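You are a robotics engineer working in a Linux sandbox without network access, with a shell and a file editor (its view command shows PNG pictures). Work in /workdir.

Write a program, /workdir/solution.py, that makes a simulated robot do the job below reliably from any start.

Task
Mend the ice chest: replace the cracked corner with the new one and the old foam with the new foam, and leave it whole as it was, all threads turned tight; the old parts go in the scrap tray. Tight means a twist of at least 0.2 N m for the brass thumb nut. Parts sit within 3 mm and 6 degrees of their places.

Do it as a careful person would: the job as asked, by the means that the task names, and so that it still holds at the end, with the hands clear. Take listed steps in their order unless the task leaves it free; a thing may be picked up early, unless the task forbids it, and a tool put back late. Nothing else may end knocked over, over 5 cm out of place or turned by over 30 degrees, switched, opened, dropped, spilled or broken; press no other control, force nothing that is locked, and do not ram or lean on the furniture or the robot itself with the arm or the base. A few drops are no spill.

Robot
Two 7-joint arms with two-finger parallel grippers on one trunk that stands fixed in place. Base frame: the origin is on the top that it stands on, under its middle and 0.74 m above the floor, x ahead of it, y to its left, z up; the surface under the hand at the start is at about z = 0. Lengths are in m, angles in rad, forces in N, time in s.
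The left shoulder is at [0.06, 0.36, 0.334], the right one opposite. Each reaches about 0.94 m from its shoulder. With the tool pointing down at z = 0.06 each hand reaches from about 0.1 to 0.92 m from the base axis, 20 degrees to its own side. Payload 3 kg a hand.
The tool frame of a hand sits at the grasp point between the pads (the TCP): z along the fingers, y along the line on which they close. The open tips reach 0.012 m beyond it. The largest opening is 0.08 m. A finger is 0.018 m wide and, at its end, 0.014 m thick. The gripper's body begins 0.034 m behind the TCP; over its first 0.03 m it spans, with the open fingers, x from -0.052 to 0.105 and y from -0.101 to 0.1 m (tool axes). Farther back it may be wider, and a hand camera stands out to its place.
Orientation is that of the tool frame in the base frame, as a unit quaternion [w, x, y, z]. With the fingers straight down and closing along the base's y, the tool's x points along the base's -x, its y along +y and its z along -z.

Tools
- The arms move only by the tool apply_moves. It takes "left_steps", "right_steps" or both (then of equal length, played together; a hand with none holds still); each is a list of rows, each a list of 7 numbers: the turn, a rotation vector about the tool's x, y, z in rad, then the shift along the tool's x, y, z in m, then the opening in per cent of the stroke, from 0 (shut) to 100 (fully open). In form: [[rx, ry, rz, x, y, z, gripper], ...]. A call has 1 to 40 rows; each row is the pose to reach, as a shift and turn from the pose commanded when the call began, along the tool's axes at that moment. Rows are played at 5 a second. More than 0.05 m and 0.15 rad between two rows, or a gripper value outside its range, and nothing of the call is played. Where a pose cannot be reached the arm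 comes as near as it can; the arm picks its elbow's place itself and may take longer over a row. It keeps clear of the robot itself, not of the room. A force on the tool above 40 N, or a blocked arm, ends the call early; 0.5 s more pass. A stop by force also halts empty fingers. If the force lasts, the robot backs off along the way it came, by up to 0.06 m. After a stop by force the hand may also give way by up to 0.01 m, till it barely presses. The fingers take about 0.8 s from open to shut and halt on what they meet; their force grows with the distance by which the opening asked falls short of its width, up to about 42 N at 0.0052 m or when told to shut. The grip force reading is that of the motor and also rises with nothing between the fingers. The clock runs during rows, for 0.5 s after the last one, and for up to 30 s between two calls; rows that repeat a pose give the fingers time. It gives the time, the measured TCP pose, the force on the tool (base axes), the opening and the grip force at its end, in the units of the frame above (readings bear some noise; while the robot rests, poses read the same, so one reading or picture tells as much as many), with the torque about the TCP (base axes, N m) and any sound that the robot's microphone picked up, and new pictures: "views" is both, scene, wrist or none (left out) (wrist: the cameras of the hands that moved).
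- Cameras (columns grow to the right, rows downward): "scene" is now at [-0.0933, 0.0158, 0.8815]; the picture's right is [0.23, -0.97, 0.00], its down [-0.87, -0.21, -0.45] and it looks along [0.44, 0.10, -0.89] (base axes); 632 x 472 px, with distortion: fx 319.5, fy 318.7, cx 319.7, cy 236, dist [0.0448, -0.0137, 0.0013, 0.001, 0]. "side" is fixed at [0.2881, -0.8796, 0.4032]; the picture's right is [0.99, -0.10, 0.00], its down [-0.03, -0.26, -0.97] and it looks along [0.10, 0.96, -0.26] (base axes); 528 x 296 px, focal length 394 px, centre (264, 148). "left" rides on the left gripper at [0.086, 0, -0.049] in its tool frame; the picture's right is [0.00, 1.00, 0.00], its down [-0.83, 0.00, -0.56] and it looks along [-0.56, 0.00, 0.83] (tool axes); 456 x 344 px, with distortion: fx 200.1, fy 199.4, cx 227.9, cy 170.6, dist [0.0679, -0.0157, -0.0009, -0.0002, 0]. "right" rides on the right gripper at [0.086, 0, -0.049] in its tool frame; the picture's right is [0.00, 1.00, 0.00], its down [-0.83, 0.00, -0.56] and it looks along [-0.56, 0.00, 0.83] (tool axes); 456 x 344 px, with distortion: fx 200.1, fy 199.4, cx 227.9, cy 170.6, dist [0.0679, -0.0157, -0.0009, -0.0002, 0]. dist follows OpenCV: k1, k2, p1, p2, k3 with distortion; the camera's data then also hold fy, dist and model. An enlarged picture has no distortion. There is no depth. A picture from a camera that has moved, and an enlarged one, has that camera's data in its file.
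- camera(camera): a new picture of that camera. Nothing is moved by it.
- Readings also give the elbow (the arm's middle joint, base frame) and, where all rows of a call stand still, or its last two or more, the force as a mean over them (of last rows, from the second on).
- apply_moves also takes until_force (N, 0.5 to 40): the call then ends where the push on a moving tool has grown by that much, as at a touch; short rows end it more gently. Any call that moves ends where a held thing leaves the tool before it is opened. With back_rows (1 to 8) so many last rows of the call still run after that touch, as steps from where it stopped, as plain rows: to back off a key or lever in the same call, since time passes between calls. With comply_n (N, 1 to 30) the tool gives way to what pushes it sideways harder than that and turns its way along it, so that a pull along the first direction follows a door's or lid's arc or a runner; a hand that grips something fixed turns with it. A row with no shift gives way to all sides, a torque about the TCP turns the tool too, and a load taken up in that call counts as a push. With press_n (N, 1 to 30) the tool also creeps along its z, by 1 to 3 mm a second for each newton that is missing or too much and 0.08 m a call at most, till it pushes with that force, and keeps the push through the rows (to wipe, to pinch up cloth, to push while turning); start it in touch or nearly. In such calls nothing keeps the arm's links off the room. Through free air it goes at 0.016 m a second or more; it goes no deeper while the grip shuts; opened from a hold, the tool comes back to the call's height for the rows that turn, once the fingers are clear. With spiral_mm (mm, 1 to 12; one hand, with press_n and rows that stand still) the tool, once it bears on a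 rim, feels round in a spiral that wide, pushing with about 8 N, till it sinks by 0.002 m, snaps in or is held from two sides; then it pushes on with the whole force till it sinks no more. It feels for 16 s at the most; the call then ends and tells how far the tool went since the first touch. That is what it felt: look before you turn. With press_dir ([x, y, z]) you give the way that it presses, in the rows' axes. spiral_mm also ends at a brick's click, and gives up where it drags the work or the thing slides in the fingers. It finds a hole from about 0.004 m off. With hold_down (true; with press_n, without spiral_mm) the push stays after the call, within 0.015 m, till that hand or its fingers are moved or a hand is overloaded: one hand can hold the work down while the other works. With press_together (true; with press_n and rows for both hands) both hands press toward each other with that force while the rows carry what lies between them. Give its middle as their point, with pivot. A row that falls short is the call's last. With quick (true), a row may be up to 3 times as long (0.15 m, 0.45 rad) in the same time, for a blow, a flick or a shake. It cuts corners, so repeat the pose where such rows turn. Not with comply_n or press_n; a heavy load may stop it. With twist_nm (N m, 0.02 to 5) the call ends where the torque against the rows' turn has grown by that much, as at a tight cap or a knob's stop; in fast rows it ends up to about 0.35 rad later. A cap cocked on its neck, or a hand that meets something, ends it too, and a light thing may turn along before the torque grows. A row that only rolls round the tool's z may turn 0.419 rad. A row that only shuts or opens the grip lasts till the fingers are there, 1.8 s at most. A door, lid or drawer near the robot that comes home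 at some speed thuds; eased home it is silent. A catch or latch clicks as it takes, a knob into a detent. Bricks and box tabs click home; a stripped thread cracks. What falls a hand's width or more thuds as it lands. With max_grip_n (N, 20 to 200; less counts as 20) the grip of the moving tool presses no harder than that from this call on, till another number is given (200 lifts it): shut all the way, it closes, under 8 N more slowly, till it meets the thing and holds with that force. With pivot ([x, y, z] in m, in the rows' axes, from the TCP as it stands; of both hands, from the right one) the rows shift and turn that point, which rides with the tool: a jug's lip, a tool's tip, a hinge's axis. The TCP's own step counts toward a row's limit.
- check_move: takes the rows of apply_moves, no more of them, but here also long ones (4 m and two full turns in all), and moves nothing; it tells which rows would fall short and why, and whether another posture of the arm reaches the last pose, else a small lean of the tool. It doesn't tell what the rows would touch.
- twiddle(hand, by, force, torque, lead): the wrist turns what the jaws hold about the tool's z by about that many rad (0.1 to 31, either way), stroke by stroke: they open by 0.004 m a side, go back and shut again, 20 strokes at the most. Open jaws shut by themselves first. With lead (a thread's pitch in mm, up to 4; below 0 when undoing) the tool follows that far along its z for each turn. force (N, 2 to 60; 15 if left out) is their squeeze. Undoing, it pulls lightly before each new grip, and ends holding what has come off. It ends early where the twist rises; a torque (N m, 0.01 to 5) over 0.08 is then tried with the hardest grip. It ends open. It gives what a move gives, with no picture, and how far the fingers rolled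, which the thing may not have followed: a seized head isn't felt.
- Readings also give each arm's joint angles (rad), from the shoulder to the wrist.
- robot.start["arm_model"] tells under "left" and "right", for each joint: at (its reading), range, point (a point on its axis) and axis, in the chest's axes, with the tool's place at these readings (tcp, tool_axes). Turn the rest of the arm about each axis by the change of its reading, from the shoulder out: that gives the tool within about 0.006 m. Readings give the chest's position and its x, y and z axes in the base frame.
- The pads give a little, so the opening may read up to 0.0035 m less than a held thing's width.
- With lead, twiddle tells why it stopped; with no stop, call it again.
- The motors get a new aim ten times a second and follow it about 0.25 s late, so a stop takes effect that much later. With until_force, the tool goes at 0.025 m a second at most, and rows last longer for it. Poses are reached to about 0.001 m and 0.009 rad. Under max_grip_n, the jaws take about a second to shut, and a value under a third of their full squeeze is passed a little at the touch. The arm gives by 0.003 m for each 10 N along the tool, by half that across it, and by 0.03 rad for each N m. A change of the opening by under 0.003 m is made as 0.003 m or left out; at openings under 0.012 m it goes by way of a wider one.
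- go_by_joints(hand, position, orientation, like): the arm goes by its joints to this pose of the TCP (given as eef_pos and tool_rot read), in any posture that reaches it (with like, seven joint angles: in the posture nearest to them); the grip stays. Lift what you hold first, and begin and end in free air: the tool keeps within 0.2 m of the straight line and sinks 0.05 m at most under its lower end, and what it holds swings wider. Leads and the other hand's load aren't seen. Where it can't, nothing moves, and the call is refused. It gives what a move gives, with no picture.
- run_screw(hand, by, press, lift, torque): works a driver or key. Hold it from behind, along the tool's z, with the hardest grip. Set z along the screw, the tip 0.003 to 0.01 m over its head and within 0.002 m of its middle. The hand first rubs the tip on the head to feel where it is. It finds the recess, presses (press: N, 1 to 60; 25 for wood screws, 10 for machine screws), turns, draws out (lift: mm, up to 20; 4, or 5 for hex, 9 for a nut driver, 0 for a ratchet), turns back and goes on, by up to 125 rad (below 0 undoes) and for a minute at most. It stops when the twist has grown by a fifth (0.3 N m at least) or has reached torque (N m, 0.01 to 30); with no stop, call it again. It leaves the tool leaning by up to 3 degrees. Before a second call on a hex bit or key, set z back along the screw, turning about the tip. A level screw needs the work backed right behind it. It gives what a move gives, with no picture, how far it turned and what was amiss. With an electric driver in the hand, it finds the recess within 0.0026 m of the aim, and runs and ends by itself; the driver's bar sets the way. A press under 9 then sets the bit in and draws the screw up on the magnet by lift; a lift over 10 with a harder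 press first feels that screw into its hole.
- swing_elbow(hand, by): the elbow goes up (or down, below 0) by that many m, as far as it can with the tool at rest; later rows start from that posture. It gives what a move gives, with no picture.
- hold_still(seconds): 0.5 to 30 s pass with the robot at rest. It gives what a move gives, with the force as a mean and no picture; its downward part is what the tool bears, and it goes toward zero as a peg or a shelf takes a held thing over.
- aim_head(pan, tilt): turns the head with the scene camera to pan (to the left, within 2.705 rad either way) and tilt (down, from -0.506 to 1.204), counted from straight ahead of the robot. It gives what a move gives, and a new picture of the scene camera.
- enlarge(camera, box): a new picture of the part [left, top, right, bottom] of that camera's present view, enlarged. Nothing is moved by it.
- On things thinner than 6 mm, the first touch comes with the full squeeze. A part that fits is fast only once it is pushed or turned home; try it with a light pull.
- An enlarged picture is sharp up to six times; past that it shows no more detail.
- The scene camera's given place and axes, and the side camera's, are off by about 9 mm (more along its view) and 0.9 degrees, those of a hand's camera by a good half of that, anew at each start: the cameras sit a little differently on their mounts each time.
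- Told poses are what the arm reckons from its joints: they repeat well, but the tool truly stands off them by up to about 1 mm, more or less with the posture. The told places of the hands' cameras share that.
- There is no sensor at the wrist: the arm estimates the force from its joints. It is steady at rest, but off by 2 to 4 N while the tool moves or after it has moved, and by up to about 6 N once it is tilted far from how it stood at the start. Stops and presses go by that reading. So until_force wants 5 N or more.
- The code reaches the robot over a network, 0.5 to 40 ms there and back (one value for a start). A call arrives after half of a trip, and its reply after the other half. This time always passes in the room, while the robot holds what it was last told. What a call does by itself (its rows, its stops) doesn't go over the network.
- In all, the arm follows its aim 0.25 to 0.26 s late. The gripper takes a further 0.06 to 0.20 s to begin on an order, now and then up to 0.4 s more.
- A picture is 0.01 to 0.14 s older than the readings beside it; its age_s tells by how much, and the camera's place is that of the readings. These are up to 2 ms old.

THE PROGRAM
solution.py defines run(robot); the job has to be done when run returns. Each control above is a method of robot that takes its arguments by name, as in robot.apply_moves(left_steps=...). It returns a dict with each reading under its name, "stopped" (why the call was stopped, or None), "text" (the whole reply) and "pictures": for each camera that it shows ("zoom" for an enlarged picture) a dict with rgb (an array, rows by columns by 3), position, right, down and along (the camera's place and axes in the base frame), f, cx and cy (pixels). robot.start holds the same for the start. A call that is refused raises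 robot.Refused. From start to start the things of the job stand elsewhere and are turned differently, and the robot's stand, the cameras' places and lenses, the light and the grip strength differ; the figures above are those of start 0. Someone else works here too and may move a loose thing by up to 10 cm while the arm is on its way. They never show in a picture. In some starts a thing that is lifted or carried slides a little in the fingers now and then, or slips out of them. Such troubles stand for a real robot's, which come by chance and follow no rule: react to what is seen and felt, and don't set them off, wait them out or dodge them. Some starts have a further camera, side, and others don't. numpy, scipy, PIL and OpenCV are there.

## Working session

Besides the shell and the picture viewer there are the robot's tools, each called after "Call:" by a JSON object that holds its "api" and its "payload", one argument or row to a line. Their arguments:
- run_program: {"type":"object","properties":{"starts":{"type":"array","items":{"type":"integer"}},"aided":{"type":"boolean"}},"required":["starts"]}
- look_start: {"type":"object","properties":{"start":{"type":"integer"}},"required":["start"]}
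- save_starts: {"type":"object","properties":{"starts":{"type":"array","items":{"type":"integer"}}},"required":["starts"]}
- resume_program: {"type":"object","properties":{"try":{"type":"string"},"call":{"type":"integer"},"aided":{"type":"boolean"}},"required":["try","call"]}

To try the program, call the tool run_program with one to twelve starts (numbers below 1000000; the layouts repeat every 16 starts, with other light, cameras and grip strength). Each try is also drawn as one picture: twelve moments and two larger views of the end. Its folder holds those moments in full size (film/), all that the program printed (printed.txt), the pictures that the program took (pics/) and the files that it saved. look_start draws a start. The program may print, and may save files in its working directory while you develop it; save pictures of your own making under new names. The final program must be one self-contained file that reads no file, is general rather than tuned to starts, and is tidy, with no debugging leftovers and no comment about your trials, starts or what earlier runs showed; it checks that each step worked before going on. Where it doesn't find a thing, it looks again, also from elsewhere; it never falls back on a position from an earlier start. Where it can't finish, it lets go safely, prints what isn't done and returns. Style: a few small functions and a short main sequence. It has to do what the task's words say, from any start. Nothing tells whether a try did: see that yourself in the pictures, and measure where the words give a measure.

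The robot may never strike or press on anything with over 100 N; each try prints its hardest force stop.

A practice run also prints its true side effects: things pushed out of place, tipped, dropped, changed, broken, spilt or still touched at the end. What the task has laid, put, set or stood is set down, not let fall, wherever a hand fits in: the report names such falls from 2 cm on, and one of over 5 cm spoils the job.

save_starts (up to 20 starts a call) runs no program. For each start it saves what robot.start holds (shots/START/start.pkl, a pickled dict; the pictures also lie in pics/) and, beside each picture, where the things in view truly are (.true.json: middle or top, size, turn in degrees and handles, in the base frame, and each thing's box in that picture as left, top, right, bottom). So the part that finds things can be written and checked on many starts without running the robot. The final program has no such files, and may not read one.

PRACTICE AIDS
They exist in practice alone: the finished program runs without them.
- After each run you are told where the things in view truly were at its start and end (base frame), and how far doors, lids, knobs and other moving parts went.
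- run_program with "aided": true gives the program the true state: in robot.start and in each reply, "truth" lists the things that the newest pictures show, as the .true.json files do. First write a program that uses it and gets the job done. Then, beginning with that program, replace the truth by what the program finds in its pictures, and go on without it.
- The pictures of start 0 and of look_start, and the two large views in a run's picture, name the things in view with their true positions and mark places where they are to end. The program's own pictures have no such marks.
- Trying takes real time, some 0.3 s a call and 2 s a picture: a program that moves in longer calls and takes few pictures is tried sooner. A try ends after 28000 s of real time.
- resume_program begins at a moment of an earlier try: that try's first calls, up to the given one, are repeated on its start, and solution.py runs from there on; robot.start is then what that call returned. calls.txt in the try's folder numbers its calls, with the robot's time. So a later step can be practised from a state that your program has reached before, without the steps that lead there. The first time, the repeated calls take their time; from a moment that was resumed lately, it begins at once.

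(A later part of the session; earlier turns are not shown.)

Call:
{"api": "run_program", "payload": {
  "starts": [100,101,103,104,106,108,109,110,111,112,113,102],
  "aided": true
}}

```text
start 100: the program ran to its end; ended at 67 s after 52 calls; force stops 0; side effects: none; picture: runs/007_start100/film.png
truly, at the start (base frame, m): ice chest middle [0.279, 0.24, 0.089], turned -98.0 degrees; new corner middle [0.195, -0.016, 0.016], turned -69.0 degrees; new foam middle [0.222, -0.167, 0.028], turned -20.0 degrees; clamp bar middle [0.243, 0.17, 0.16], turned -53.0 degrees; brass thumb nut middle [0.216, 0.205, 0.17], turned -98.0 degrees; brass thumb nut middle [0.269, 0.135, 0.17], turned -98.0 degrees; cracked corner middle [0.218, 0.151, 0.152], turned -98.0 degrees; corner scrap top [0.459, -0.142, 0.004], turned -89.0 degrees; chest leaflet middle [0.639, -0.096, 0.133], turned -90.0 degrees; scrap tray middle [0.459, -0.142, 0.015], turned -89.0 degrees
truly, at the end (base frame, m): ice chest middle [0.279, 0.24, 0.089], turned -98.0 degrees; new corner middle [0.195, -0.016, 0.016], turned -69.0 degrees; new foam middle [0.222, -0.167, 0.028], turned -20.0 degrees; clamp bar middle [0.243, 0.17, 0.16], turned -53.0 degrees; brass thumb nut middle [0.216, 0.205, 0.17], turned -98.0 degrees; brass thumb nut middle [0.269, 0.135, 0.17], turned -98.0 degrees; cracked corner middle [0.218, 0.151, 0.152], turned -98.0 degrees; corner scrap top [0.459, -0.142, 0.004], turned -89.0 degrees; scrap tray middle [0.459, -0.142, 0.015], turned -89.0 degrees
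left True [0.42 0.75 0.42 0.  ] [ 0.8 -0.8  0.3] None 2.5 [-0.358, -0.468, -0.326, 2.292, -0.155, 1.3, -0.646]
right True [ 0.42 -0.75  0.42  0.  ] [ 0.1 -0.1 -0.3] None 6.3 [-0.033, -0.546, -0.592, 2.285, -0.297, 1.332, -0.52]
right True [ 0.56  1.24  0.34 -2.  ] [-0.3  0.4 -0.5] None 13.6 [0.747, 0.033, 0.499, 2.012, -0.021, 1.096, 1.227]
right True [ 0.56  1.24  0.25 -2.  ] [ 0.3 -0.  -0.5] None 14.8 [0.756, 0.148, 0.494, 2.126, -0.091, 0.888, 1.276]
right True [0.56 1.24 0.25 0.  ] [ 0.4 -0.1 -0.7] None 18.4 [0.672, 0.157, 0.581, 2.124, -0.112, 0.894, -0.714]
right True [0.56 1.24 0.25 2.  ] [-0.1  0.1 -0.5] None 22.0 [0.485, 0.18, 0.773, 2.126, -0.161, 0.892, -2.677]
right hand would fall short: row 15, 16, 17, 18 (row 15: joint 2, 7 at its end (1 is at the shoulder); short by 0.001 m and 1.065 rad; another posture of the arm reaches the last pose)
right hand would fall short: row 13, 14, 15, 16, 17 (row 13: joint 2, 7 at its end (1 is at the shoulder); short by 0.0 m and 1.414 rad; another posture of the arm reaches the last pose)
right True [0.56 1.24 0.3  0.  ] [-0.1 -0.2 -0.1] None 25.7 [0.606, 0.082, 0.646, 2.073, -0.059, 1.0, -0.744]
right True [ 0.42  0.82  0.3  -1.6 ] [-0.1 -0.4 -0.1] None 29.3 [0.319, -0.375, 0.48, 2.51, 0.206, 0.979, 0.654]
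right True [ 0.42  0.82  0.3  -0.03] [ 0.1  0.  -0.1] None 32.3 [0.562, -0.342, 0.248, 2.512, 0.103, 0.967, -0.834]
right True [ 0.42 -0.75  0.42  0.  ] [ 1.4 -0.2  0.1] None 36.8 [-0.257, -0.48, -0.412, 2.285, -0.192, 1.311, -0.611]
left True [ 0.55 -1.27  0.19  0.8 ] [ 0.3 -0.1 -0.6] None 43.4 [0.644, 0.257, 0.637, 2.196, -0.227, 0.754, 0.171]
left True [ 0.55 -1.27  0.19 -0.8 ] [ 0.  -0.3 -0.6] None 47.0 [0.508, 0.29, 0.775, 2.192, -0.295, 0.764, -1.384]
left True [ 0.55 -1.27  0.3   0.  ] [ 0.1 -0.3 -0.6] None 49.5 [0.522, 0.063, 0.761, 2.1, -0.056, 0.998, -0.745]
left True [0.42 0.75 0.42 0.  ] [-0.2 -0.3  0.4] None 55.3 [-0.492, -0.452, -0.22, 2.292, -0.096, 1.295, -0.702]
right True [ 0.37  1.2   0.19 -0.8 ] [0.4 0.  0.6] None 60.2 [0.651, -0.335, 0.597, 2.793, 0.312, 0.654, -0.216]
right True [0.37 1.2  0.19 0.8 ] [ 0.7  0.2 -0.1] None 64.7 [0.955, -0.293, 0.264, 2.801, 0.129, 0.625, -1.682]
right True [0.37 1.2  0.3  0.  ] [-0.   0.3 -0.1] None 66.5 [0.834, -0.552, 0.354, 2.669, 0.215, 1.002, -0.955]

start 101: the program ran to its end; ended at 47 s after 48 calls; force stops 0; side effects: none; picture: runs/007_start101/film.png
truly, at the start (base frame, m): ice chest middle [0.367, 0.17, 0.089], turned -115.0 degrees; new corner middle [0.343, -0.077, 0.039], turned -90.0 degrees; new foam middle [0.251, -0.096, 0.028], turned -170.0 degrees; clamp bar middle [0.311, 0.114, 0.16], turned -70.0 degrees; brass thumb nut middle [0.296, 0.155, 0.17], turned -115.0 degrees; brass thumb nut middle [0.326, 0.072, 0.17], turned -115.0 degrees; cracked corner middle [0.283, 0.103, 0.152], turned -115.0 degrees; corner scrap top [0.46, -0.12, 0.004], turned -90.0 degrees; chest leaflet middle [0.647, -0.079, 0.133], turned -90.0 degrees; scrap tray middle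 [0.46, -0.12, 0.015], turned -90.0 degrees
truly, at the end (base frame, m): ice chest middle [0.367, 0.17, 0.089], turned -115.0 degrees; new corner middle [0.343, -0.077, 0.039], turned -90.0 degrees; new foam middle [0.251, -0.096, 0.028], turned -170.0 degrees; clamp bar middle [0.311, 0.114, 0.16], turned -70.0 degrees; brass thumb nut middle [0.296, 0.155, 0.17], turned -115.0 degrees; brass thumb nut middle [0.326, 0.072, 0.17], turned -115.0 degrees; cracked corner middle [0.283, 0.103, 0.152], turned -115.0 degrees; corner scrap top [0.46, -0.12, 0.004], turned -90.0 degrees; scrap tray middle [0.46, -0.12, 0.015], turned -90.0 degrees; chest leaflet middle [0.647, -0.079, 0.133], turned -90.0 degrees; lid liner middle [0.355, -0.398, 0.016], turned 0.0 degrees
left True [0.42 0.75 0.42 0.  ] [-0.1  0.1 -0.1] None 2.2 [-0.302, -0.478, -0.377, 2.292, -0.176, 1.304, -0.627]
right True [ 0.42 -0.75  0.42  0.  ] [-0.6 -0.1 -0.8] None 5.9 [-0.075, -0.534, -0.56, 2.288, -0.283, 1.326, -0.534]
right True [ 0.54  1.08  0.34 -2.  ] [-0.4 -0.1  0.7] None 13.1 [0.6, -0.047, 0.476, 2.096, 0.026, 1.089, 1.196]
right True [ 0.54  1.08  0.25 -2.  ] [0.1 0.1 0. ] None 15.0 [0.604, 0.073, 0.482, 2.213, -0.042, 0.866, 1.244]
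right True [0.54 1.08 0.25 0.  ] [ 0.3 -0.8 -0.3] None 18.6 [0.522, 0.073, 0.564, 2.217, -0.045, 0.862, -0.761]
right True [0.54 1.08 0.25 2.  ] [-0.1 -0.1  0.6] None 22.2 [0.436, 0.077, 0.651, 2.218, -0.059, 0.859, -2.744]
right hand would fall short: row 14, 15, 16, 17, 18 (row 14: joint 2, 7 at its end (1 is at the shoulder); short by 0.002 m and 1.431 rad; another posture of the arm reaches the last pose)
right hand would fall short: row 13, 14, 15, 16, 17 (row 13: joint 2, 7 at its end (1 is at the shoulder); short by 0.002 m and 1.361 rad; another posture of the arm reaches the last pose)
right True [0.54 1.08 0.3  0.  ] [ 0.1 -0.1 -0.2] None 25.8 [0.475, -0.002, 0.607, 2.157, -0.002, 0.984, -0.782]
right True [ 0.42  0.82  0.3  -1.6 ] [-0.2 -0.4  0.2] None 29.1 [0.307, -0.379, 0.492, 2.51, 0.211, 0.981, 0.651]
right True [ 0.42  0.82  0.3  -0.03] [ 0.  -0.1  0.1] None 32.1 [0.553, -0.346, 0.257, 2.513, 0.106, 0.965, -0.84]
right True [ 0.33  0.94  0.19 -0.8 ] [-0.7 -0.  -0.1] None 34.3 [0.555, -0.469, 0.463, 2.922, 0.328, 0.677, -0.213]
right True [0.33 0.94 0.19 0.8 ] [-0.4 -0.3  0.8] None 37.9 [0.86, -0.44, 0.101, 2.936, 0.07, 0.646, -1.634]
right True [0.33 0.94 0.3  0.  ] [-0.3 -0.6 -0.2] None 39.6 [0.71, -0.7, 0.23, 2.786, 0.171, 1.049, -0.923]
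right True [ 0.4   0.79  0.19 -0.8 ] [ 0.3 -0.2  0.9] None 42.2 [0.386, -0.211, 0.419, 2.705, 0.147, 0.634, -0.089]
right True [0.4  0.79 0.19 0.8 ] [-0.3  0.2  0.8] None 45.7 [0.641, -0.197, 0.154, 2.71, 0.054, 0.625, -1.625]
right True [0.4  0.79 0.3  0.  ] [ 0.1 -0.4  0.2] None 47.5 [0.504, -0.431, 0.271, 2.587, 0.138, 0.972, -0.894]

start 103: the program ran to its end; ended at 60 s after 52 calls; force stops 0; side effects: none; picture: runs/007_start103/film.png
truly, at the start (base frame, m): ice chest middle [0.335, 0.203, 0.089], turned -105.0 degrees; new corner middle [0.119, -0.073, 0.016], turned 41.0 degrees; new foam middle [0.292, -0.02, 0.028], turned 92.0 degrees; clamp bar middle [0.29, 0.137, 0.16], turned -60.0 degrees; brass thumb nut middle [0.268, 0.175, 0.17], turned -105.0 degrees; brass thumb nut middle [0.312, 0.099, 0.17], turned -105.0 degrees; cracked corner middle [0.264, 0.122, 0.152], turned -105.0 degrees; corner scrap top [0.451, -0.193, 0.004], turned -92.0 degrees; chest leaflet middle [0.642, -0.152, 0.133], turned -89.0 degrees; scrap tray middle [0.451, -0.193, 0.015], turned -92.0 degrees
truly, at the end (base frame, m): ice chest middle [0.335, 0.203, 0.089], turned -105.0 degrees; new corner middle [0.119, -0.073, 0.016], turned 41.0 degrees; new foam middle [0.292, -0.02, 0.028], turned 92.0 degrees; clamp bar middle [0.29, 0.137, 0.16], turned -60.0 degrees; brass thumb nut middle [0.268, 0.175, 0.17], turned -105.0 degrees; brass thumb nut middle [0.312, 0.099, 0.17], turned -105.0 degrees; cracked corner middle [0.264, 0.122, 0.152], turned -105.0 degrees; corner scrap top [0.451, -0.193, 0.004], turned -92.0 degrees; lid shell middle [0.31, -0.71, 0.022], turned -90.0 degrees; long foam block middle [0.475, -0.675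, 0.015], turned 0.0 degrees; short foam block middle [0.475, -0.565, 0.015], turned 0.0 degrees; lid leaflet middle [0.642, -0.71, 0.133], turned -90.0 degrees; long foam block middle [0.475, -0.785, 0.015], turned 0.0 degrees
left True [0.42 0.75 0.42 0.  ] [-0.1  0.7 -0.2] None 2.1 [-0.141, -0.517, -0.508, 2.29, -0.248, 1.312, -0.569]
right True [ 0.42 -0.75  0.42  0.  ] [ 0.2  0.7 -0.6] None 6.6 [0.489, -0.859, -0.911, 2.248, -0.639, 1.522, -0.206]
right True [ 0.55  1.14  0.34 -2.  ] [ 1.5 -0.2  0.5] None 13.8 [1.328, -0.002, -0.194, 2.049, -0.002, 1.096, 1.211]
right True [ 0.55  1.14  0.25 -2.  ] [-0.1  0.3  0.5] None 15.7 [1.309, 0.099, -0.173, 2.169, 0.019, 0.878, 1.199]
right True [0.55 1.14 0.25 0.  ] [0.3 0.1 0.1] None 19.2 [1.161, 0.098, -0.023, 2.169, 0.0, 0.874, -0.784]
right True [0.55 1.14 0.25 2.  ] [0.  0.1 0.3] None 22.7 [1.018, 0.096, 0.122, 2.175, -0.016, 0.867, -2.775]
right hand would fall short: row 15, 16, 17, 18 (row 15: joint 2, 7 at its end (1 is at the shoulder); short by 0.002 m and 1.047 rad; another posture of the arm reaches the last pose)
right hand would fall short: row 13, 14, 15, 16, 17 (row 13: joint 2, 7 at its end (1 is at the shoulder); short by 0.002 m and 1.396 rad; another posture of the arm reaches the last pose)
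right True [0.55 1.14 0.3  0.  ] [ 0.1 -0.4  0.4] None 26.4 [1.028, 0.031, 0.11, 2.115, -0.003, 0.993, -0.78]
right True [ 0.42  0.82  0.3  -1.6 ] [-0.3  0.1  0.4] None 29.7 [0.735, -0.339, 0.082, 2.519, 0.035, 0.955, 0.796]
right True [ 0.42  0.82  0.3  -0.03] [0.1 0.  0. ] None 32.6 [0.967, -0.337, -0.143, 2.515, -0.059, 0.96, -0.707]
right True [ 0.41  0.97  0.19 -0.8 ] [-0.1 -0.3  0.3] None 34.7 [0.911, -0.161, 0.063, 2.672, 0.016, 0.634, 0.007]
right True [0.41 0.97 0.19 0.8 ] [ 0.5 -0.2  1. ] None 38.2 [1.148, -0.164, -0.183, 2.672, -0.049, 0.63, -1.55]
right True [0.41 0.97 0.3  0.  ] [-0.2 -0.7  0.4] None 40.0 [1.059, -0.38, -0.086, 2.555, -0.037, 0.962, -0.754]
right True [ 0.42 -0.75  0.42  0.  ] [-1.1 -0.4  0.3] None 44.0 [0.115, -0.607, -0.702, 2.278, -0.382, 1.367, -0.445]
left True [ 0.44 -1.44  0.19  0.8 ] [-0.2  0.2  0.2] None 49.7 [0.801, -0.113, 0.648, 2.592, 0.108, 0.644, -0.063]
left True [ 0.44 -1.44  0.19 -0.8 ] [0.5 0.7 0.2] None 53.2 [1.0, -0.101, 0.442, 2.592, 0.072, 0.644, -1.644]
left True [ 0.44 -1.44  0.3   0.  ] [ 0.4  0.5 -0.2] None 55.0 [0.934, -0.333, 0.485, 2.475, 0.185, 0.972, -0.925]
left True [0.42 0.75 0.42 0.  ] [-0.8  0.6 -0.4] None 59.9 [-0.192, -0.503, -0.469, 2.29, -0.223, 1.311, -0.585]

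start 104: the program ran to its end; ended at 58 s after 50 calls; force stops 0; side effects: none; picture: runs/007_start104/film.png
truly, at the start (base frame, m): ice chest middle [0.231, 0.145, 0.089], turned -99.0 degrees; new corner middle [0.187, -0.191, 0.016], turned 117.0 degrees; new foam middle [0.468, 0.027, 0.028], turned 149.0 degrees; clamp bar middle [0.193, 0.075, 0.16], turned -54.0 degrees; brass thumb nut middle [0.167, 0.111, 0.17], turned -99.0 degrees; brass thumb nut middle [0.218, 0.04, 0.17], turned -99.0 degrees; cracked corner middle [0.168, 0.057, 0.152], turned -99.0 degrees; corner scrap top [0.46, -0.22, 0.004], turned -90.0 degrees; chest leaflet middle [0.636, -0.19, 0.133], turned -90.0 degrees; scrap tray middle [0.46, -0.22, 0.015], turned -90.0 degrees
truly, at the end (base frame, m): ice chest middle [0.231, 0.145, 0.089], turned -99.0 degrees; new corner middle [0.187, -0.191, 0.016], turned 117.0 degrees; new foam middle [0.468, 0.027, 0.028], turned 149.0 degrees; clamp bar middle [0.193, 0.075, 0.16], turned -54.0 degrees; brass thumb nut middle [0.167, 0.111, 0.17], turned -99.0 degrees; brass thumb nut middle [0.218, 0.04, 0.17], turned -99.0 degrees; cracked corner middle [0.168, 0.057, 0.152], turned -99.0 degrees; corner scrap top [0.46, -0.22, 0.004], turned -90.0 degrees; short foam block middle [0.475, -0.615, 0.015], turned 0.0 degrees; long foam block middle [0.475, -0.725, 0.015], turned 0.0 degrees; lid shell middle [0.31, -0.76, 0.022], turned -90.0 degrees; lid liner middle [0.355, -0.498, 0.016], turned 0.0 degrees; lid leaflet middle [0.642, -0.76, 0.133], turned -90.0 degrees
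left True [0.42 0.75 0.42 0.  ] [-0.9  0.3  0. ] None 2.1 [-0.239, -0.494, -0.429, 2.292, -0.202, 1.306, -0.604]
right True [ 0.42 -0.75  0.42  0.  ] [-0.8  0.2  0. ] None 5.5 [-0.154, -0.513, -0.497, 2.288, -0.243, 1.318, -0.571]
right True [ 0.45  1.27  0.34 -2.  ] [-0.8  0.1  0.7] None 11.4 [0.576, -0.36, 0.653, 2.351, 0.239, 1.093, 1.028]
right True [ 0.45  1.27  0.25 -2.  ] [-0.1 -0.2 -0.4] None 12.6 [0.55, -0.213, 0.723, 2.482, 0.19, 0.833, 1.075]
right True [0.45 1.27 0.25 0.  ] [-0.3 -0.1 -0.4] None 16.2 [0.771, -0.182, 0.503, 2.482, 0.117, 0.829, -0.874]
right True [0.45 1.27 0.25 2.  ] [-0.3 -0.5 -0.4] None 19.7 [0.955, -0.173, 0.319, 2.489, 0.073, 0.817, -2.843]
right hand would fall short: row 15, 16, 17, 18 (row 15: joint 7 at its end (1 is at the shoulder); short by 0.0 m and 0.96 rad; another posture of the arm reaches the last pose)
right hand would fall short: row 13, 14, 15, 16 (row 13: joint 2, 7 at its end (1 is at the shoulder); short by 0.001 m and 1.309 rad; another posture of the arm reaches the last pose)
right True [0.45 1.27 0.3  0.  ] [0.1 0.  0.2] None 23.3 [0.744, -0.274, 0.513, 2.421, 0.161, 0.967, -0.902]
right True [ 0.42  0.82  0.3  -1.6 ] [ 0.4 -0.4  0.4] None 26.9 [0.293, -0.382, 0.504, 2.51, 0.222, 0.979, 0.649]
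right True [ 0.42  0.82  0.3  -0.03] [-0.1  0.  -0.1] None 29.8 [0.541, -0.344, 0.269, 2.512, 0.112, 0.969, -0.841]
right True [ 0.56  0.76  0.19 -0.8 ] [0.2 0.3 0.1] None 32.2 [0.449, 0.244, 0.316, 2.161, -0.11, 0.752, 0.087]
right True [0.56 0.76 0.19 0.8 ] [-0.3  0.2  0.2] None 35.8 [0.328, 0.255, 0.438, 2.162, -0.155, 0.752, -1.478]
right True [0.56 0.76 0.3  0.  ] [-0.1 -0.6  0. ] None 37.5 [0.367, 0.079, 0.4, 2.063, -0.035, 1.005, -0.754]
right True [ 0.42 -0.75  0.42  0.  ] [0.8 0.7 0.5] None 42.8 [-0.386, -0.463, -0.305, 2.29, -0.14, 1.3, -0.654]
left False [ 0.57 -1.34  0.19  0.8 ] [-0.9  0.3  0. ] None 2.1 [-0.239, -0.494, -0.429, 2.292, -0.202, 1.306, -0.604]
left True [ 0.57 -1.34  0.19 -0.8 ] [-1.   0.4  0.3] None 49.5 [0.878, 0.267, 0.475, 2.15, -0.178, 0.761, -1.461]
left True [ 0.57 -1.34  0.3   0.  ] [-0.5  0.2 -0.3] None 51.3 [0.909, 0.091, 0.447, 2.051, -0.047, 1.007, -0.749]
left True [0.42 0.75 0.42 0.  ] [0.6 0.2 0.3] None 58.0 [-0.117, -0.517, -0.525, 2.283, -0.26, 1.323, -0.557]

start 106: the program ran to its end; ended at 35 s after 41 calls; force stops 0; side effects: none; picture: runs/007_start106/film.png
truly, at the start (base frame, m): ice chest middle [0.293, 0.342, 0.089], turned -94.0 degrees; new corner middle [0.312, 0.055, 0.016], turned 76.0 degrees; new foam middle [0.444, 0.149, 0.028], turned -32.0 degrees; clamp bar middle [0.261, 0.269, 0.16], turned -49.0 degrees; brass thumb nut middle [0.232, 0.303, 0.17], turned -94.0 degrees; brass thumb nut middle [0.29, 0.236, 0.17], turned -94.0 degrees; cracked corner middle [0.238, 0.249, 0.152], turned -94.0 degrees; corner scrap top [0.458, -0.105, 0.004], turned -90.0 degrees; chest leaflet middle [0.64, -0.083, 0.133], turned -92.0 degrees; scrap tray middle [0.458, -0.105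, 0.015], turned -90.0 degrees
truly, at the end (base frame, m): ice chest middle [0.293, 0.342, 0.089], turned -94.0 degrees; new corner middle [0.312, 0.055, 0.016], turned 76.0 degrees; new foam middle [0.444, 0.149, 0.028], turned -32.0 degrees; clamp bar middle [0.261, 0.269, 0.16], turned -49.0 degrees; brass thumb nut middle [0.232, 0.303, 0.17], turned -94.0 degrees; brass thumb nut middle [0.29, 0.236, 0.17], turned -94.0 degrees; cracked corner middle [0.238, 0.249, 0.152], turned -94.0 degrees; corner scrap top [0.458, -0.105, 0.004], turned -90.0 degrees; scrap tray middle [0.458, -0.105, 0.015], turned -90.0 degrees; chest leaflet middle [0.64, -0.083, 0.133], turned -92.0 degrees
left True [0.42 0.75 0.42 0.  ] [-0.1  0.  -0.6] None 1.5 [-0.438, -0.456, -0.264, 2.292, -0.12, 1.297, -0.679]
right True [ 0.42 -0.75  0.42  0.  ] [ 0.3 -0.1  0.4] None 6.8 [-0.113, -0.518, -0.529, 2.283, -0.26, 1.326, -0.555]
right True [ 0.66  1.26  0.34 -2.  ] [-0.7 -0.8 -0.1] None 14.8 [0.955, 0.36, 0.363, 1.588, -0.133, 1.218, 1.297]
right False [ 0.66  1.26  0.25 -2.  ] [-0.7 -0.8 -0.1] None 14.8 [0.955, 0.36, 0.363, 1.588, -0.133, 1.218, 1.297]
right False [ 0.66  1.26  0.25 -0.  ] [-0.7 -0.8 -0.1] None 14.8 [0.955, 0.36, 0.363, 1.588, -0.133, 1.218, 1.297]
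right False [0.66 1.26 0.25 2.  ] [-0.7 -0.8 -0.1] None 14.8 [0.955, 0.36, 0.363, 1.588, -0.133, 1.218, 1.297]
right hand would fall short: row 4, 5, 6, 7, 8, 9, 10, 11, 12, 13, 14, 15, 16, 17, 18, 19, 20, 21, 22, 28 (row 4: the arm would meet the other arm; short by 0.008 m and 0.401 rad; no clear posture rea
right hand would fall short: row 8, 9, 10, 11, 12, 13, 14, 15, 16, 17, 18, 19, 20, 21, 22, 23, 24, 25, 26, 27 (row 8: the arm would meet the robot's body; short by 0.002 m and 1.728 rad; another postu
right False [ 0.66  1.26  0.3  -0.  ] [-0.7 -0.8 -0.1] None 14.8 [0.955, 0.36, 0.363, 1.588, -0.133, 1.218, 1.297]
right True [ 0.42  0.82  0.3  -1.6 ] [-0.1 -1.2 -0.8] None 17.2 [0.651, -0.34, 0.161, 2.519, 0.066, 0.958, 0.766]
right True [ 0.42  0.82  0.3  -0.03] [-0.3 -0.4 -0.3] None 20.1 [0.853, -0.333, -0.033, 2.515, -0.01, 0.962, -0.749]
right True [ 0.64  0.92  0.19 -0.8 ] [ 0.1 -0.1  0.7] None 22.3 [0.918, 0.426, 0.007, 1.862, -0.005, 0.853, 0.017]
right True [0.64 0.92 0.19 0.8 ] [ 0.3 -0.4 -0.1] None 25.8 [0.737, 0.435, 0.204, 1.862, -0.115, 0.853, -1.511]
right True [0.64 0.92 0.3  0.  ] [-0.  -0.8  0.4] None 27.6 [0.81, 0.297, 0.126, 1.759, -0.04, 1.087, -0.754]
right True [ 0.49  1.03  0.19 -0.8 ] [-0.2 -0.8 -0.1] None 29.7 [0.846, 0.038, 0.176, 2.433, -0.01, 0.677, 0.023]
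right True [0.49 1.03 0.19 0.8 ] [-0.8 -0.8 -0.1] None 33.2 [0.864, 0.037, 0.161, 2.436, -0.012, 0.674, -1.58]
right True [0.49 1.03 0.3  0.  ] [-0.4 -1.  -0.4] None 34.9 [0.918, -0.152, 0.105, 2.334, 0.019, 0.956, -0.799]

start 108: the program ran to its end; ended at 62 s after 52 calls; force stops 0; side effects: none; picture: runs/007_start108/film.png
truly, at the start (base frame, m): ice chest middle [0.286, 0.2, 0.089], turned -124.0 degrees; new corner middle [0.224, -0.117, 0.016], turned -9.0 degrees; new foam middle [0.123, -0.018, 0.028], turned 12.0 degrees; clamp bar middle [0.222, 0.152, 0.16], turned -79.0 degrees; brass thumb nut middle [0.213, 0.195, 0.17], turned -124.0 degrees; brass thumb nut middle [0.231, 0.109, 0.17], turned -124.0 degrees; cracked corner middle [0.192, 0.146, 0.152], turned -124.0 degrees; corner scrap top [0.452, -0.143, 0.004], turned -96.0 degrees; chest leaflet middle [0.649, -0.13, 0.133], turned -89.0 degrees; scrap tray middle [0.452, -0.143, 0.015], turned -96.0 degrees
truly, at the end (base frame, m): ice chest middle [0.286, 0.2, 0.089], turned -124.0 degrees; new corner middle [0.224, -0.117, 0.016], turned -9.0 degrees; new foam middle [0.123, -0.018, 0.028], turned 12.0 degrees; clamp bar middle [0.222, 0.152, 0.16], turned -79.0 degrees; brass thumb nut middle [0.213, 0.195, 0.17], turned -124.0 degrees; brass thumb nut middle [0.231, 0.109, 0.17], turned -124.0 degrees; cracked corner middle [0.192, 0.146, 0.152], turned -124.0 degrees; corner scrap top [0.452, -0.143, 0.004], turned -96.0 degrees; lid shell middle [0.31, -0.66, 0.022], turned -90.0 degrees; long foam block middle [0.475, -0.625, 0.015], turned 0.0 degrees; long foam block middle [0.475, -0.735, 0.015], turned 0.0 degrees; lid leaflet middle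 [0.642, -0.66, 0.133], turned -90.0 degrees; short foam block middle [0.475, -0.515, 0.015], turned 0.0 degrees
left True [0.42 0.75 0.42 0.  ] [-0.3 -0.3  0.1] None 2.1 [-0.208, -0.497, -0.452, 2.288, -0.218, 1.314, -0.592]
right True [ 0.42 -0.75  0.42  0.  ] [-0.4  0.3 -0.4] None 7.0 [-0.157, -0.511, -0.496, 2.29, -0.237, 1.314, -0.571]
right True [ 0.54  1.26  0.34 -2.  ] [-0.4 -0.   0.1] None 13.7 [0.616, -0.045, 0.642, 2.091, 0.026, 1.087, 1.199]
right True [ 0.54  1.26  0.25 -2.  ] [-0.1  0.3 -0.5] None 14.8 [0.627, 0.087, 0.646, 2.208, -0.07, 0.864, 1.265]
right True [0.54 1.26 0.25 0.  ] [0.  0.5 0. ] None 18.4 [0.522, 0.098, 0.75, 2.203, -0.084, 0.873, -0.728]
right True [0.54 1.26 0.25 2.  ] [-0.2  0.3 -0.3] None 21.9 [0.393, 0.108, 0.883, 2.208, -0.108, 0.866, -2.71]
right hand would fall short: row 14, 15, 16, 17, 18 (row 14: joint 7 at its end (1 is at the shoulder); short by 0.001 m and 1.449 rad; another posture of the arm reaches the last pose)
right hand would fall short: row 13, 14, 15, 16, 17 (row 13: joint 2, 7 at its end (1 is at the shoulder); short by 0.002 m and 1.361 rad; another posture of the arm reaches the last pose)
right True [0.54 1.26 0.3  0.  ] [ 0.7 -0.2  0.7] None 25.4 [0.459, 0.007, 0.805, 2.147, -0.005, 0.993, -0.775]
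right True [ 0.42  0.82  0.3  -1.6 ] [ 0.2 -0.2 -0.3] None 29.2 [0.162, -0.408, 0.632, 2.505, 0.283, 0.997, 0.595]
right True [ 0.42  0.82  0.3  -0.03] [0.5 0.3 0.1] None 32.1 [0.431, -0.356, 0.375, 2.512, 0.155, 0.969, -0.876]
right True [ 0.35  1.39  0.19 -0.8 ] [-0.6 -0.8  0.4] None 34.6 [0.695, -0.473, 0.791, 2.847, 0.522, 0.712, -0.356]
right True [0.35 1.39 0.19 0.8 ] [ 0.5 -0.3  0.5] None 38.1 [1.016, -0.386, 0.422, 2.862, 0.262, 0.649, -1.772]
right True [0.35 1.39 0.3  0.  ] [ 0.2 -0.2 -0.4] None 39.8 [0.871, -0.677, 0.504, 2.719, 0.354, 1.058, -1.077]
right True [ 0.42 -0.75  0.42  0.  ] [-1.5 -0.2  0.2] None 44.5 [-0.347, -0.471, -0.342, 2.292, -0.157, 1.302, -0.648]
left True [ 0.5  -1.24  0.19  0.8 ] [-0.7  0.   0.2] None 50.4 [0.679, 0.099, 0.56, 2.37, -0.084, 0.688, 0.077]
left True [ 0.5  -1.24  0.19 -0.8 ] [0.1 0.  0.4] None 53.9 [0.675, 0.101, 0.562, 2.368, -0.084, 0.689, -1.524]
left True [ 0.5  -1.24  0.3   0.  ] [-0.7 -0.2  0.3] None 55.7 [0.667, -0.11, 0.565, 2.264, 0.066, 0.972, -0.834]
left True [0.42 0.75 0.42 0.  ] [ 1.3 -0.4 -0.4] None 61.5 [-0.319, -0.473, -0.36, 2.292, -0.169, 1.299, -0.635]

start 109: the program ran to its end; ended at 70 s after 54 calls; force stops 0; side effects: none; picture: runs/007_start109/film.png
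truly, at the start (base frame, m): ice chest middle [0.346, 0.132, 0.089], turned -47.0 degrees; new corner middle [0.255, -0.241, 0.016], turned 178.0 degrees; new foam middle [0.135, -0.125, 0.028], turned 129.0 degrees; clamp bar middle [0.378, 0.059, 0.16], turned -2.0 degrees; brass thumb nut middle [0.334, 0.061, 0.17], turned -47.0 degrees; brass thumb nut middle [0.422, 0.058, 0.17], turned -47.0 degrees; cracked corner middle [0.377, 0.029, 0.152], turned -47.0 degrees; corner scrap top [0.444, -0.216, 0.004], turned -91.0 degrees; chest leaflet middle [0.642, -0.28, 0.133], turned -88.0 degrees; scrap tray middle [0.444, -0.216, 0.015], turned -91.0 degrees
truly, at the end (base frame, m): ice chest middle [0.346, 0.132, 0.089], turned -47.0 degrees; new corner middle [0.255, -0.241, 0.016], turned 178.0 degrees; new foam middle [0.135, -0.125, 0.028], turned 129.0 degrees; clamp bar middle [0.378, 0.059, 0.16], turned -2.0 degrees; brass thumb nut middle [0.334, 0.061, 0.17], turned -47.0 degrees; brass thumb nut middle [0.422, 0.058, 0.17], turned -47.0 degrees; cracked corner middle [0.377, 0.029, 0.152], turned -47.0 degrees; corner scrap top [0.444, -0.216, 0.004], turned -91.0 degrees; short foam block middle [0.475, -0.615, 0.015], turned 0.0 degrees; long foam block middle [0.475, -0.725, 0.015], turned 0.0 degrees; lid shell middle [0.31, -0.76, 0.022], turned -90.0 degrees; lid liner middle [0.355, -0.498, 0.016], turned 0.0 degrees; lid leaflet middle [0.642, -0.76, 0.133], turned -90.0 degrees
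] [-1.1  0.1 -0.1] None 2.8 [-0.248, -0.492, -0.424, 2.293, -0.201, 1.304, -0.607]
right True [ 0.42 -0.75  0.42  0.  ] [ 0.8  0.9 -0.2] None 6.3 [-0.25, -0.483, -0.417, 2.286, -0.197, 1.312, -0.609]
right True [ 0.53  0.92  0.34 -2.  ] [ 0.1  0.  -0.1] None 12.8 [0.358, -0.082, 0.553, 2.131, 0.047, 1.08, 1.178]
right True [ 0.53  0.92  0.25 -2.  ] [-0.1  0.   0.2] None 14.0 [0.363, 0.042, 0.562, 2.25, -0.033, 0.855, 1.237]
right True [0.53 0.92 0.25 0.  ] [ 0.3  0.1 -0.2] None 18.3 [0.325, 0.047, 0.6, 2.248, -0.031, 0.857, -0.763]
right True [0.53 0.92 0.25 2.  ] [0.  0.5 0.5] None 21.9 [0.279, 0.047, 0.648, 2.248, -0.042, 0.857, -2.754]
right hand would fall short: row 15, 16, 17, 18 (row 15: joint 2, 7 at its end (1 is at the shoulder); short by 0.001 m and 0.977 rad; another posture of the arm reaches the last pose)
right hand would fall short: row 13, 14, 15, 16, 17 (row 13: joint 7 at its end (1 is at the shoulder); short by 0.0 m and 1.431 rad; another posture of the arm reaches the last pose)
right True [0.53 0.92 0.3  0.  ] [-0.4  0.   0.2] None 25.5 [0.295, -0.038, 0.623, 2.192, 0.028, 0.981, -0.801]
right True [ 0.42  0.82  0.3  -1.6 ] [-0.3 -0.1  0.2] None 28.7 [0.12, -0.429, 0.67, 2.51, 0.314, 0.995, 0.576]
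right True [ 0.42  0.82  0.3  -0.03] [-0.3 -0.2  0.3] None 31.7 [0.4, -0.365, 0.405, 2.515, 0.173, 0.969, -0.888]
right True [ 0.42 -0.75  0.42  0.  ] [-1.   0.2 -0.1] None 35.5 [-0.422, -0.461, -0.278, 2.292, -0.126, 1.297, -0.672]
left True [ 0.49 -1.42  0.19  0.8 ] [1.5 0.  0.2] None 42.3 [0.717, 0.068, 0.693, 2.412, -0.065, 0.681, 0.061]
left True [ 0.49 -1.42  0.19 -0.8 ] [1.  0.5 0. ] None 45.9 [0.766, 0.065, 0.646, 2.416, -0.054, 0.677, -1.55]
left True [ 0.49 -1.42  0.3   0.  ] [ 0.3 -0.7 -0.5] None 48.4 [0.745, -0.162, 0.654, 2.306, 0.124, 0.97, -0.874]
left True [0.42 0.75 0.42 0.  ] [-1.  -0.3  0.1] None 54.0 [-0.325, -0.476, -0.358, 2.292, -0.169, 1.302, -0.634]
right True [ 0.42 -0.75  0.42  0.  ] [-0.1 -0.3 -0.1] None 54.7 [-0.422, -0.457, -0.278, 2.29, -0.127, 1.297, -0.674]
left False [ 0.63 -1.26  0.19  0.8 ] [-1.  -0.3  0.1] None 54.0 [-0.325, -0.476, -0.358, 2.292, -0.169, 1.302, -0.634]
left True [ 0.63 -1.26  0.19 -0.8 ] [-0.1 -0.2 -0.1] None 61.9 [0.803, 0.464, 0.497, 1.878, -0.288, 0.871, -1.398]
left True [ 0.63 -1.26  0.3   0.  ] [0.3 0.2 0.1] None 63.6 [0.864, 0.302, 0.435, 1.784, -0.14, 1.082, -0.691]
left True [0.42 0.75 0.42 0.  ] [-1.   0.3  0.2] None 70.2 [-0.194, -0.499, -0.466, 2.286, -0.223, 1.319, -0.586]

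start 110: the program ran to its end; ended at 46 s after 48 calls; force stops 0; side effects: none; picture: runs/007_start110/film.png
truly, at the start (base frame, m): ice chest middle [0.318, 0.167, 0.089], turned -103.0 degrees; new corner middle [0.138, -0.044, 0.016], turned -5.0 degrees; new foam middle [0.304, -0.079, 0.028], turned -113.0 degrees; clamp bar middle [0.275, 0.1, 0.16], turned -58.0 degrees; brass thumb nut middle [0.252, 0.138, 0.17], turned -103.0 degrees; brass thumb nut middle [0.298, 0.063, 0.17], turned -103.0 degrees; cracked corner middle [0.249, 0.084, 0.152], turned -103.0 degrees; corner scrap top [0.443, -0.215, 0.004], turned -88.0 degrees; chest leaflet middle [0.644, -0.242, 0.133], turned -89.0 degrees; scrap tray middle [0.443, -0.215, 0.015], turned -88.0 degrees
truly, at the end (base frame, m): ice chest middle [0.318, 0.167, 0.089], turned -103.0 degrees; new corner middle [0.138, -0.044, 0.016], turned -5.0 degrees; new foam middle [0.304, -0.079, 0.028], turned -113.0 degrees; clamp bar middle [0.275, 0.1, 0.16], turned -58.0 degrees; brass thumb nut middle [0.252, 0.138, 0.17], turned -103.0 degrees; brass thumb nut middle [0.298, 0.063, 0.17], turned -103.0 degrees; cracked corner middle [0.249, 0.084, 0.152], turned -103.0 degrees; corner scrap top [0.443, -0.215, 0.004], turned -88.0 degrees
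left True [0.42 0.75 0.42 0.  ] [ 0.5 -0.3  0.1] None 3.3 [-0.253, -0.485, -0.417, 2.288, -0.194, 1.307, -0.613]
right True [ 0.42 -0.75  0.42  0.  ] [-0.2  0.6  0.2] None 6.8 [-0.185, -0.501, -0.473, 2.286, -0.223, 1.316, -0.581]
right True [ 0.51  1.13  0.34 -2.  ] [-0.3  0.2  0.2] None 13.1 [0.487, -0.154, 0.623, 2.19, 0.105, 1.077, 1.136]
right True [ 0.51  1.13  0.25 -2.  ] [-0.3  0.4 -0.2] None 14.4 [0.483, -0.016, 0.649, 2.313, 0.014, 0.841, 1.204]
right True [0.51 1.13 0.25 0.  ] [-0.5 -0.4 -0.2] None 17.9 [0.51, -0.017, 0.623, 2.314, 0.014, 0.841, -0.799]
right True [0.51 1.13 0.25 2.  ] [-0.1  0.3  0.1] None 21.5 [0.538, -0.017, 0.595, 2.313, 0.014, 0.841, -2.803]
right hand would fall short: row 15, 16, 17, 18 (row 15: joint 7 at its end (1 is at the shoulder); short by 0.0 m and 1.012 rad; another posture of the arm reaches the last pose)
right hand would fall short: row 13, 14, 15, 16, 17 (row 13: joint 2, 7 at its end (1 is at the shoulder); short by 0.002 m and 1.344 rad; another posture of the arm reaches the last pose)
right True [0.51 1.13 0.3  0.  ] [-0.  -0.3  0.6] None 25.0 [0.478, -0.106, 0.644, 2.255, 0.075, 0.97, -0.838]
right True [ 0.42  0.82  0.3  -1.6 ] [ 0.4 -0.6  0.1] None 28.4 [0.201, -0.405, 0.593, 2.512, 0.272, 0.984, 0.607]
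right True [ 0.42  0.82  0.3  -0.03] [ 0.   0.3 -0.4] None 31.3 [0.464, -0.354, 0.344, 2.515, 0.143, 0.962, -0.866]
right True [ 0.37  0.86  0.19 -0.8 ] [-0.2 -0.4  0.6] None 33.6 [0.374, -0.318, 0.527, 2.789, 0.262, 0.646, -0.171]
right True [0.37 0.86 0.19 0.8 ] [0.3 0.  0.8] None 37.2 [0.654, -0.286, 0.22, 2.794, 0.101, 0.627, -1.658]
right True [0.37 0.86 0.3  0.  ] [ 0.  -0.3  0.9] None 38.9 [0.538, -0.536, 0.309, 2.662, 0.187, 1.0, -0.93]
right True [ 0.33  1.33  0.19 -0.8 ] [-0.4 -0.7  0.5] None 41.0 [0.702, -0.55, 0.747, 2.909, 0.552, 0.737, -0.372]
right True [0.33 1.33 0.19 0.8 ] [-0.4 -0.4  0.1] None 44.7 [1.028, -0.457, 0.36, 2.929, 0.257, 0.661, -1.77]
right True [0.33 1.33 0.3  0.  ] [-0.1 -0.  -0.1] None 46.4 [0.866, -0.752, 0.452, 2.777, 0.344, 1.086, -1.066]

start 111: the program crashed; ended at 1 s after 13 calls; force stops 0; side effects: none; picture: runs/007_start111/film.png
truly, at the start (base frame, m): ice chest middle [0.154, 0.1, 0.089], turned -89.0 degrees; new corner middle [0.365, -0.047, 0.016], turned 168.0 degrees; new foam middle [0.12, -0.137, 0.028], turned -151.0 degrees; clamp bar middle [0.128, 0.025, 0.16], turned -44.0 degrees; brass thumb nut middle [0.097, 0.056, 0.17], turned -89.0 degrees; brass thumb nut middle [0.16, -0.006, 0.17], turned -89.0 degrees; cracked corner middle [0.107, 0.003, 0.152], turned -89.0 degrees; corner scrap top [0.445, -0.278, 0.004], turned -98.0 degrees; chest leaflet middle [0.644, -0.224, 0.133], turned -89.0 degrees; scrap tray middle [0.445, -0.278, 0.015], turned -98.0 degrees
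truly, at the end (base frame, m): ice chest middle [0.154, 0.1, 0.089], turned -89.0 degrees; new corner middle [0.365, -0.047, 0.016], turned 168.0 degrees; new foam middle [0.12, -0.137, 0.028], turned -151.0 degrees; clamp bar middle [0.128, 0.025, 0.16], turned -44.0 degrees; brass thumb nut middle [0.097, 0.056, 0.17], turned -89.0 degrees; brass thumb nut middle [0.16, -0.006, 0.17], turned -89.0 degrees; cracked corner middle [0.107, 0.003, 0.152], turned -89.0 degrees; corner scrap top [0.445, -0.278, 0.004], turned -98.0 degrees; chest leaflet middle [0.644, -0.224, 0.133], turned -89.0 degrees; scrap tray middle [0.445, -0.278, 0.015], turned -98.0 degrees
left False [0.42 0.75 0.42 0.  ] [0. 0. 0.] None 0.0 [0.34, -0.026, 0.112, 1.941, 0.002, 1.227, 0.45]
right False [ 0.42 -0.75  0.42  0.  ] [0. 0. 0.] None 0.0 [0.045, -0.007, 0.007, 1.934, 0.0, 1.215, 0.052]
right False [ 0.39  1.39  0.34 -2.  ] [0. 0. 0.] None 0.0 [0.045, -0.007, 0.007, 1.934, 0.0, 1.215, 0.052]
right False [ 0.39  1.39  0.25 -2.  ] [0. 0. 0.] None 0.0 [0.045, -0.007, 0.007, 1.934, 0.0, 1.215, 0.052]
right False [0.39 1.39 0.25 0.  ] [0. 0. 0.] None 0.0 [0.045, -0.007, 0.007, 1.934, 0.0, 1.215, 0.052]
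right False [0.39 1.39 0.25 2.  ] [0. 0. 0.] None 0.0 [0.045, -0.007, 0.007, 1.934, 0.0, 1.215, 0.052]
Traceback (most recent call last):
  File "solution.py", line 472, in run
    print(robot.check_move(**R.rows(R.path([R.upright(r,b,0.25,2.8),R.upright(r,b,0.1775,2.8),R.upright(r,b,0.1775,-2.8)],0.2,0.4)))['text'][:200])
          ~~~~~~~~~~~~~~~~^^^^^^^^^^^^^^^^^^^^^^^^^^^^^^^^^^^^^^^^^^^^^^^^^^^^^^^^^^^^^^^^^^^^^^^^^^^^^^^^^^^^^^^^^^^^^^^^^^^^^^^^^^
Refused: 100.125 is not a number from 0 to 100

start 112: the program ran to its end; ended at 48 s after 48 calls; force stops 0; side effects: none; picture: runs/007_start112/film.png
truly, at the start (base frame, m): ice chest middle [0.406, 0.22, 0.089], turned -95.0 degrees; new corner middle [0.127, -0.001, 0.016], turned -6.0 degrees; new foam middle [0.22, 0.151, 0.028], turned -117.0 degrees; clamp bar middle [0.373, 0.148, 0.16], turned -50.0 degrees; brass thumb nut middle [0.344, 0.182, 0.17], turned -95.0 degrees; brass thumb nut middle [0.401, 0.114, 0.17], turned -95.0 degrees; cracked corner middle [0.35, 0.128, 0.152], turned -95.0 degrees; corner scrap top [0.45, -0.116, 0.004], turned -86.0 degrees; chest leaflet middle [0.642, -0.175, 0.133], turned -88.0 degrees; scrap tray middle [0.45, -0.116, 0.015], turned -86.0 degrees
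truly, at the end (base frame, m): ice chest middle [0.406, 0.22, 0.089], turned -95.0 degrees; new corner middle [0.127, -0.001, 0.016], turned -6.0 degrees; new foam middle [0.22, 0.151, 0.028], turned -117.0 degrees; clamp bar middle [0.373, 0.148, 0.16], turned -50.0 degrees; brass thumb nut middle [0.344, 0.182, 0.17], turned -95.0 degrees; brass thumb nut middle [0.401, 0.114, 0.17], turned -95.0 degrees; cracked corner middle [0.35, 0.128, 0.152], turned -95.0 degrees; corner scrap top [0.45, -0.116, 0.004], turned -86.0 degrees
left True [0.42 0.75 0.42 0.  ] [-0.   0.   0.5] None 2.3 [-0.216, -0.494, -0.445, 2.288, -0.213, 1.312, -0.6]
right True [ 0.42 -0.75  0.42  0.  ] [ 0.2 -0.6  0. ] None 6.9 [-0.131, -0.511, -0.515, 2.283, -0.251, 1.321, -0.559]
right True [ 0.6   1.02  0.34 -2.  ] [-0.5  0.5  0.2] None 13.8 [0.628, 0.154, 0.414, 1.868, -0.07, 1.138, 1.262]
right True [ 0.6   1.02  0.25 -2.  ] [-0.2  0.5  0.1] None 15.0 [0.639, 0.251, 0.4, 1.984, -0.12, 0.932, 1.295]
right True [0.6  1.02 0.25 0.  ] [-0.3  0.3  0. ] None 18.7 [0.426, 0.281, 0.628, 1.984, -0.208, 0.939, -0.646]
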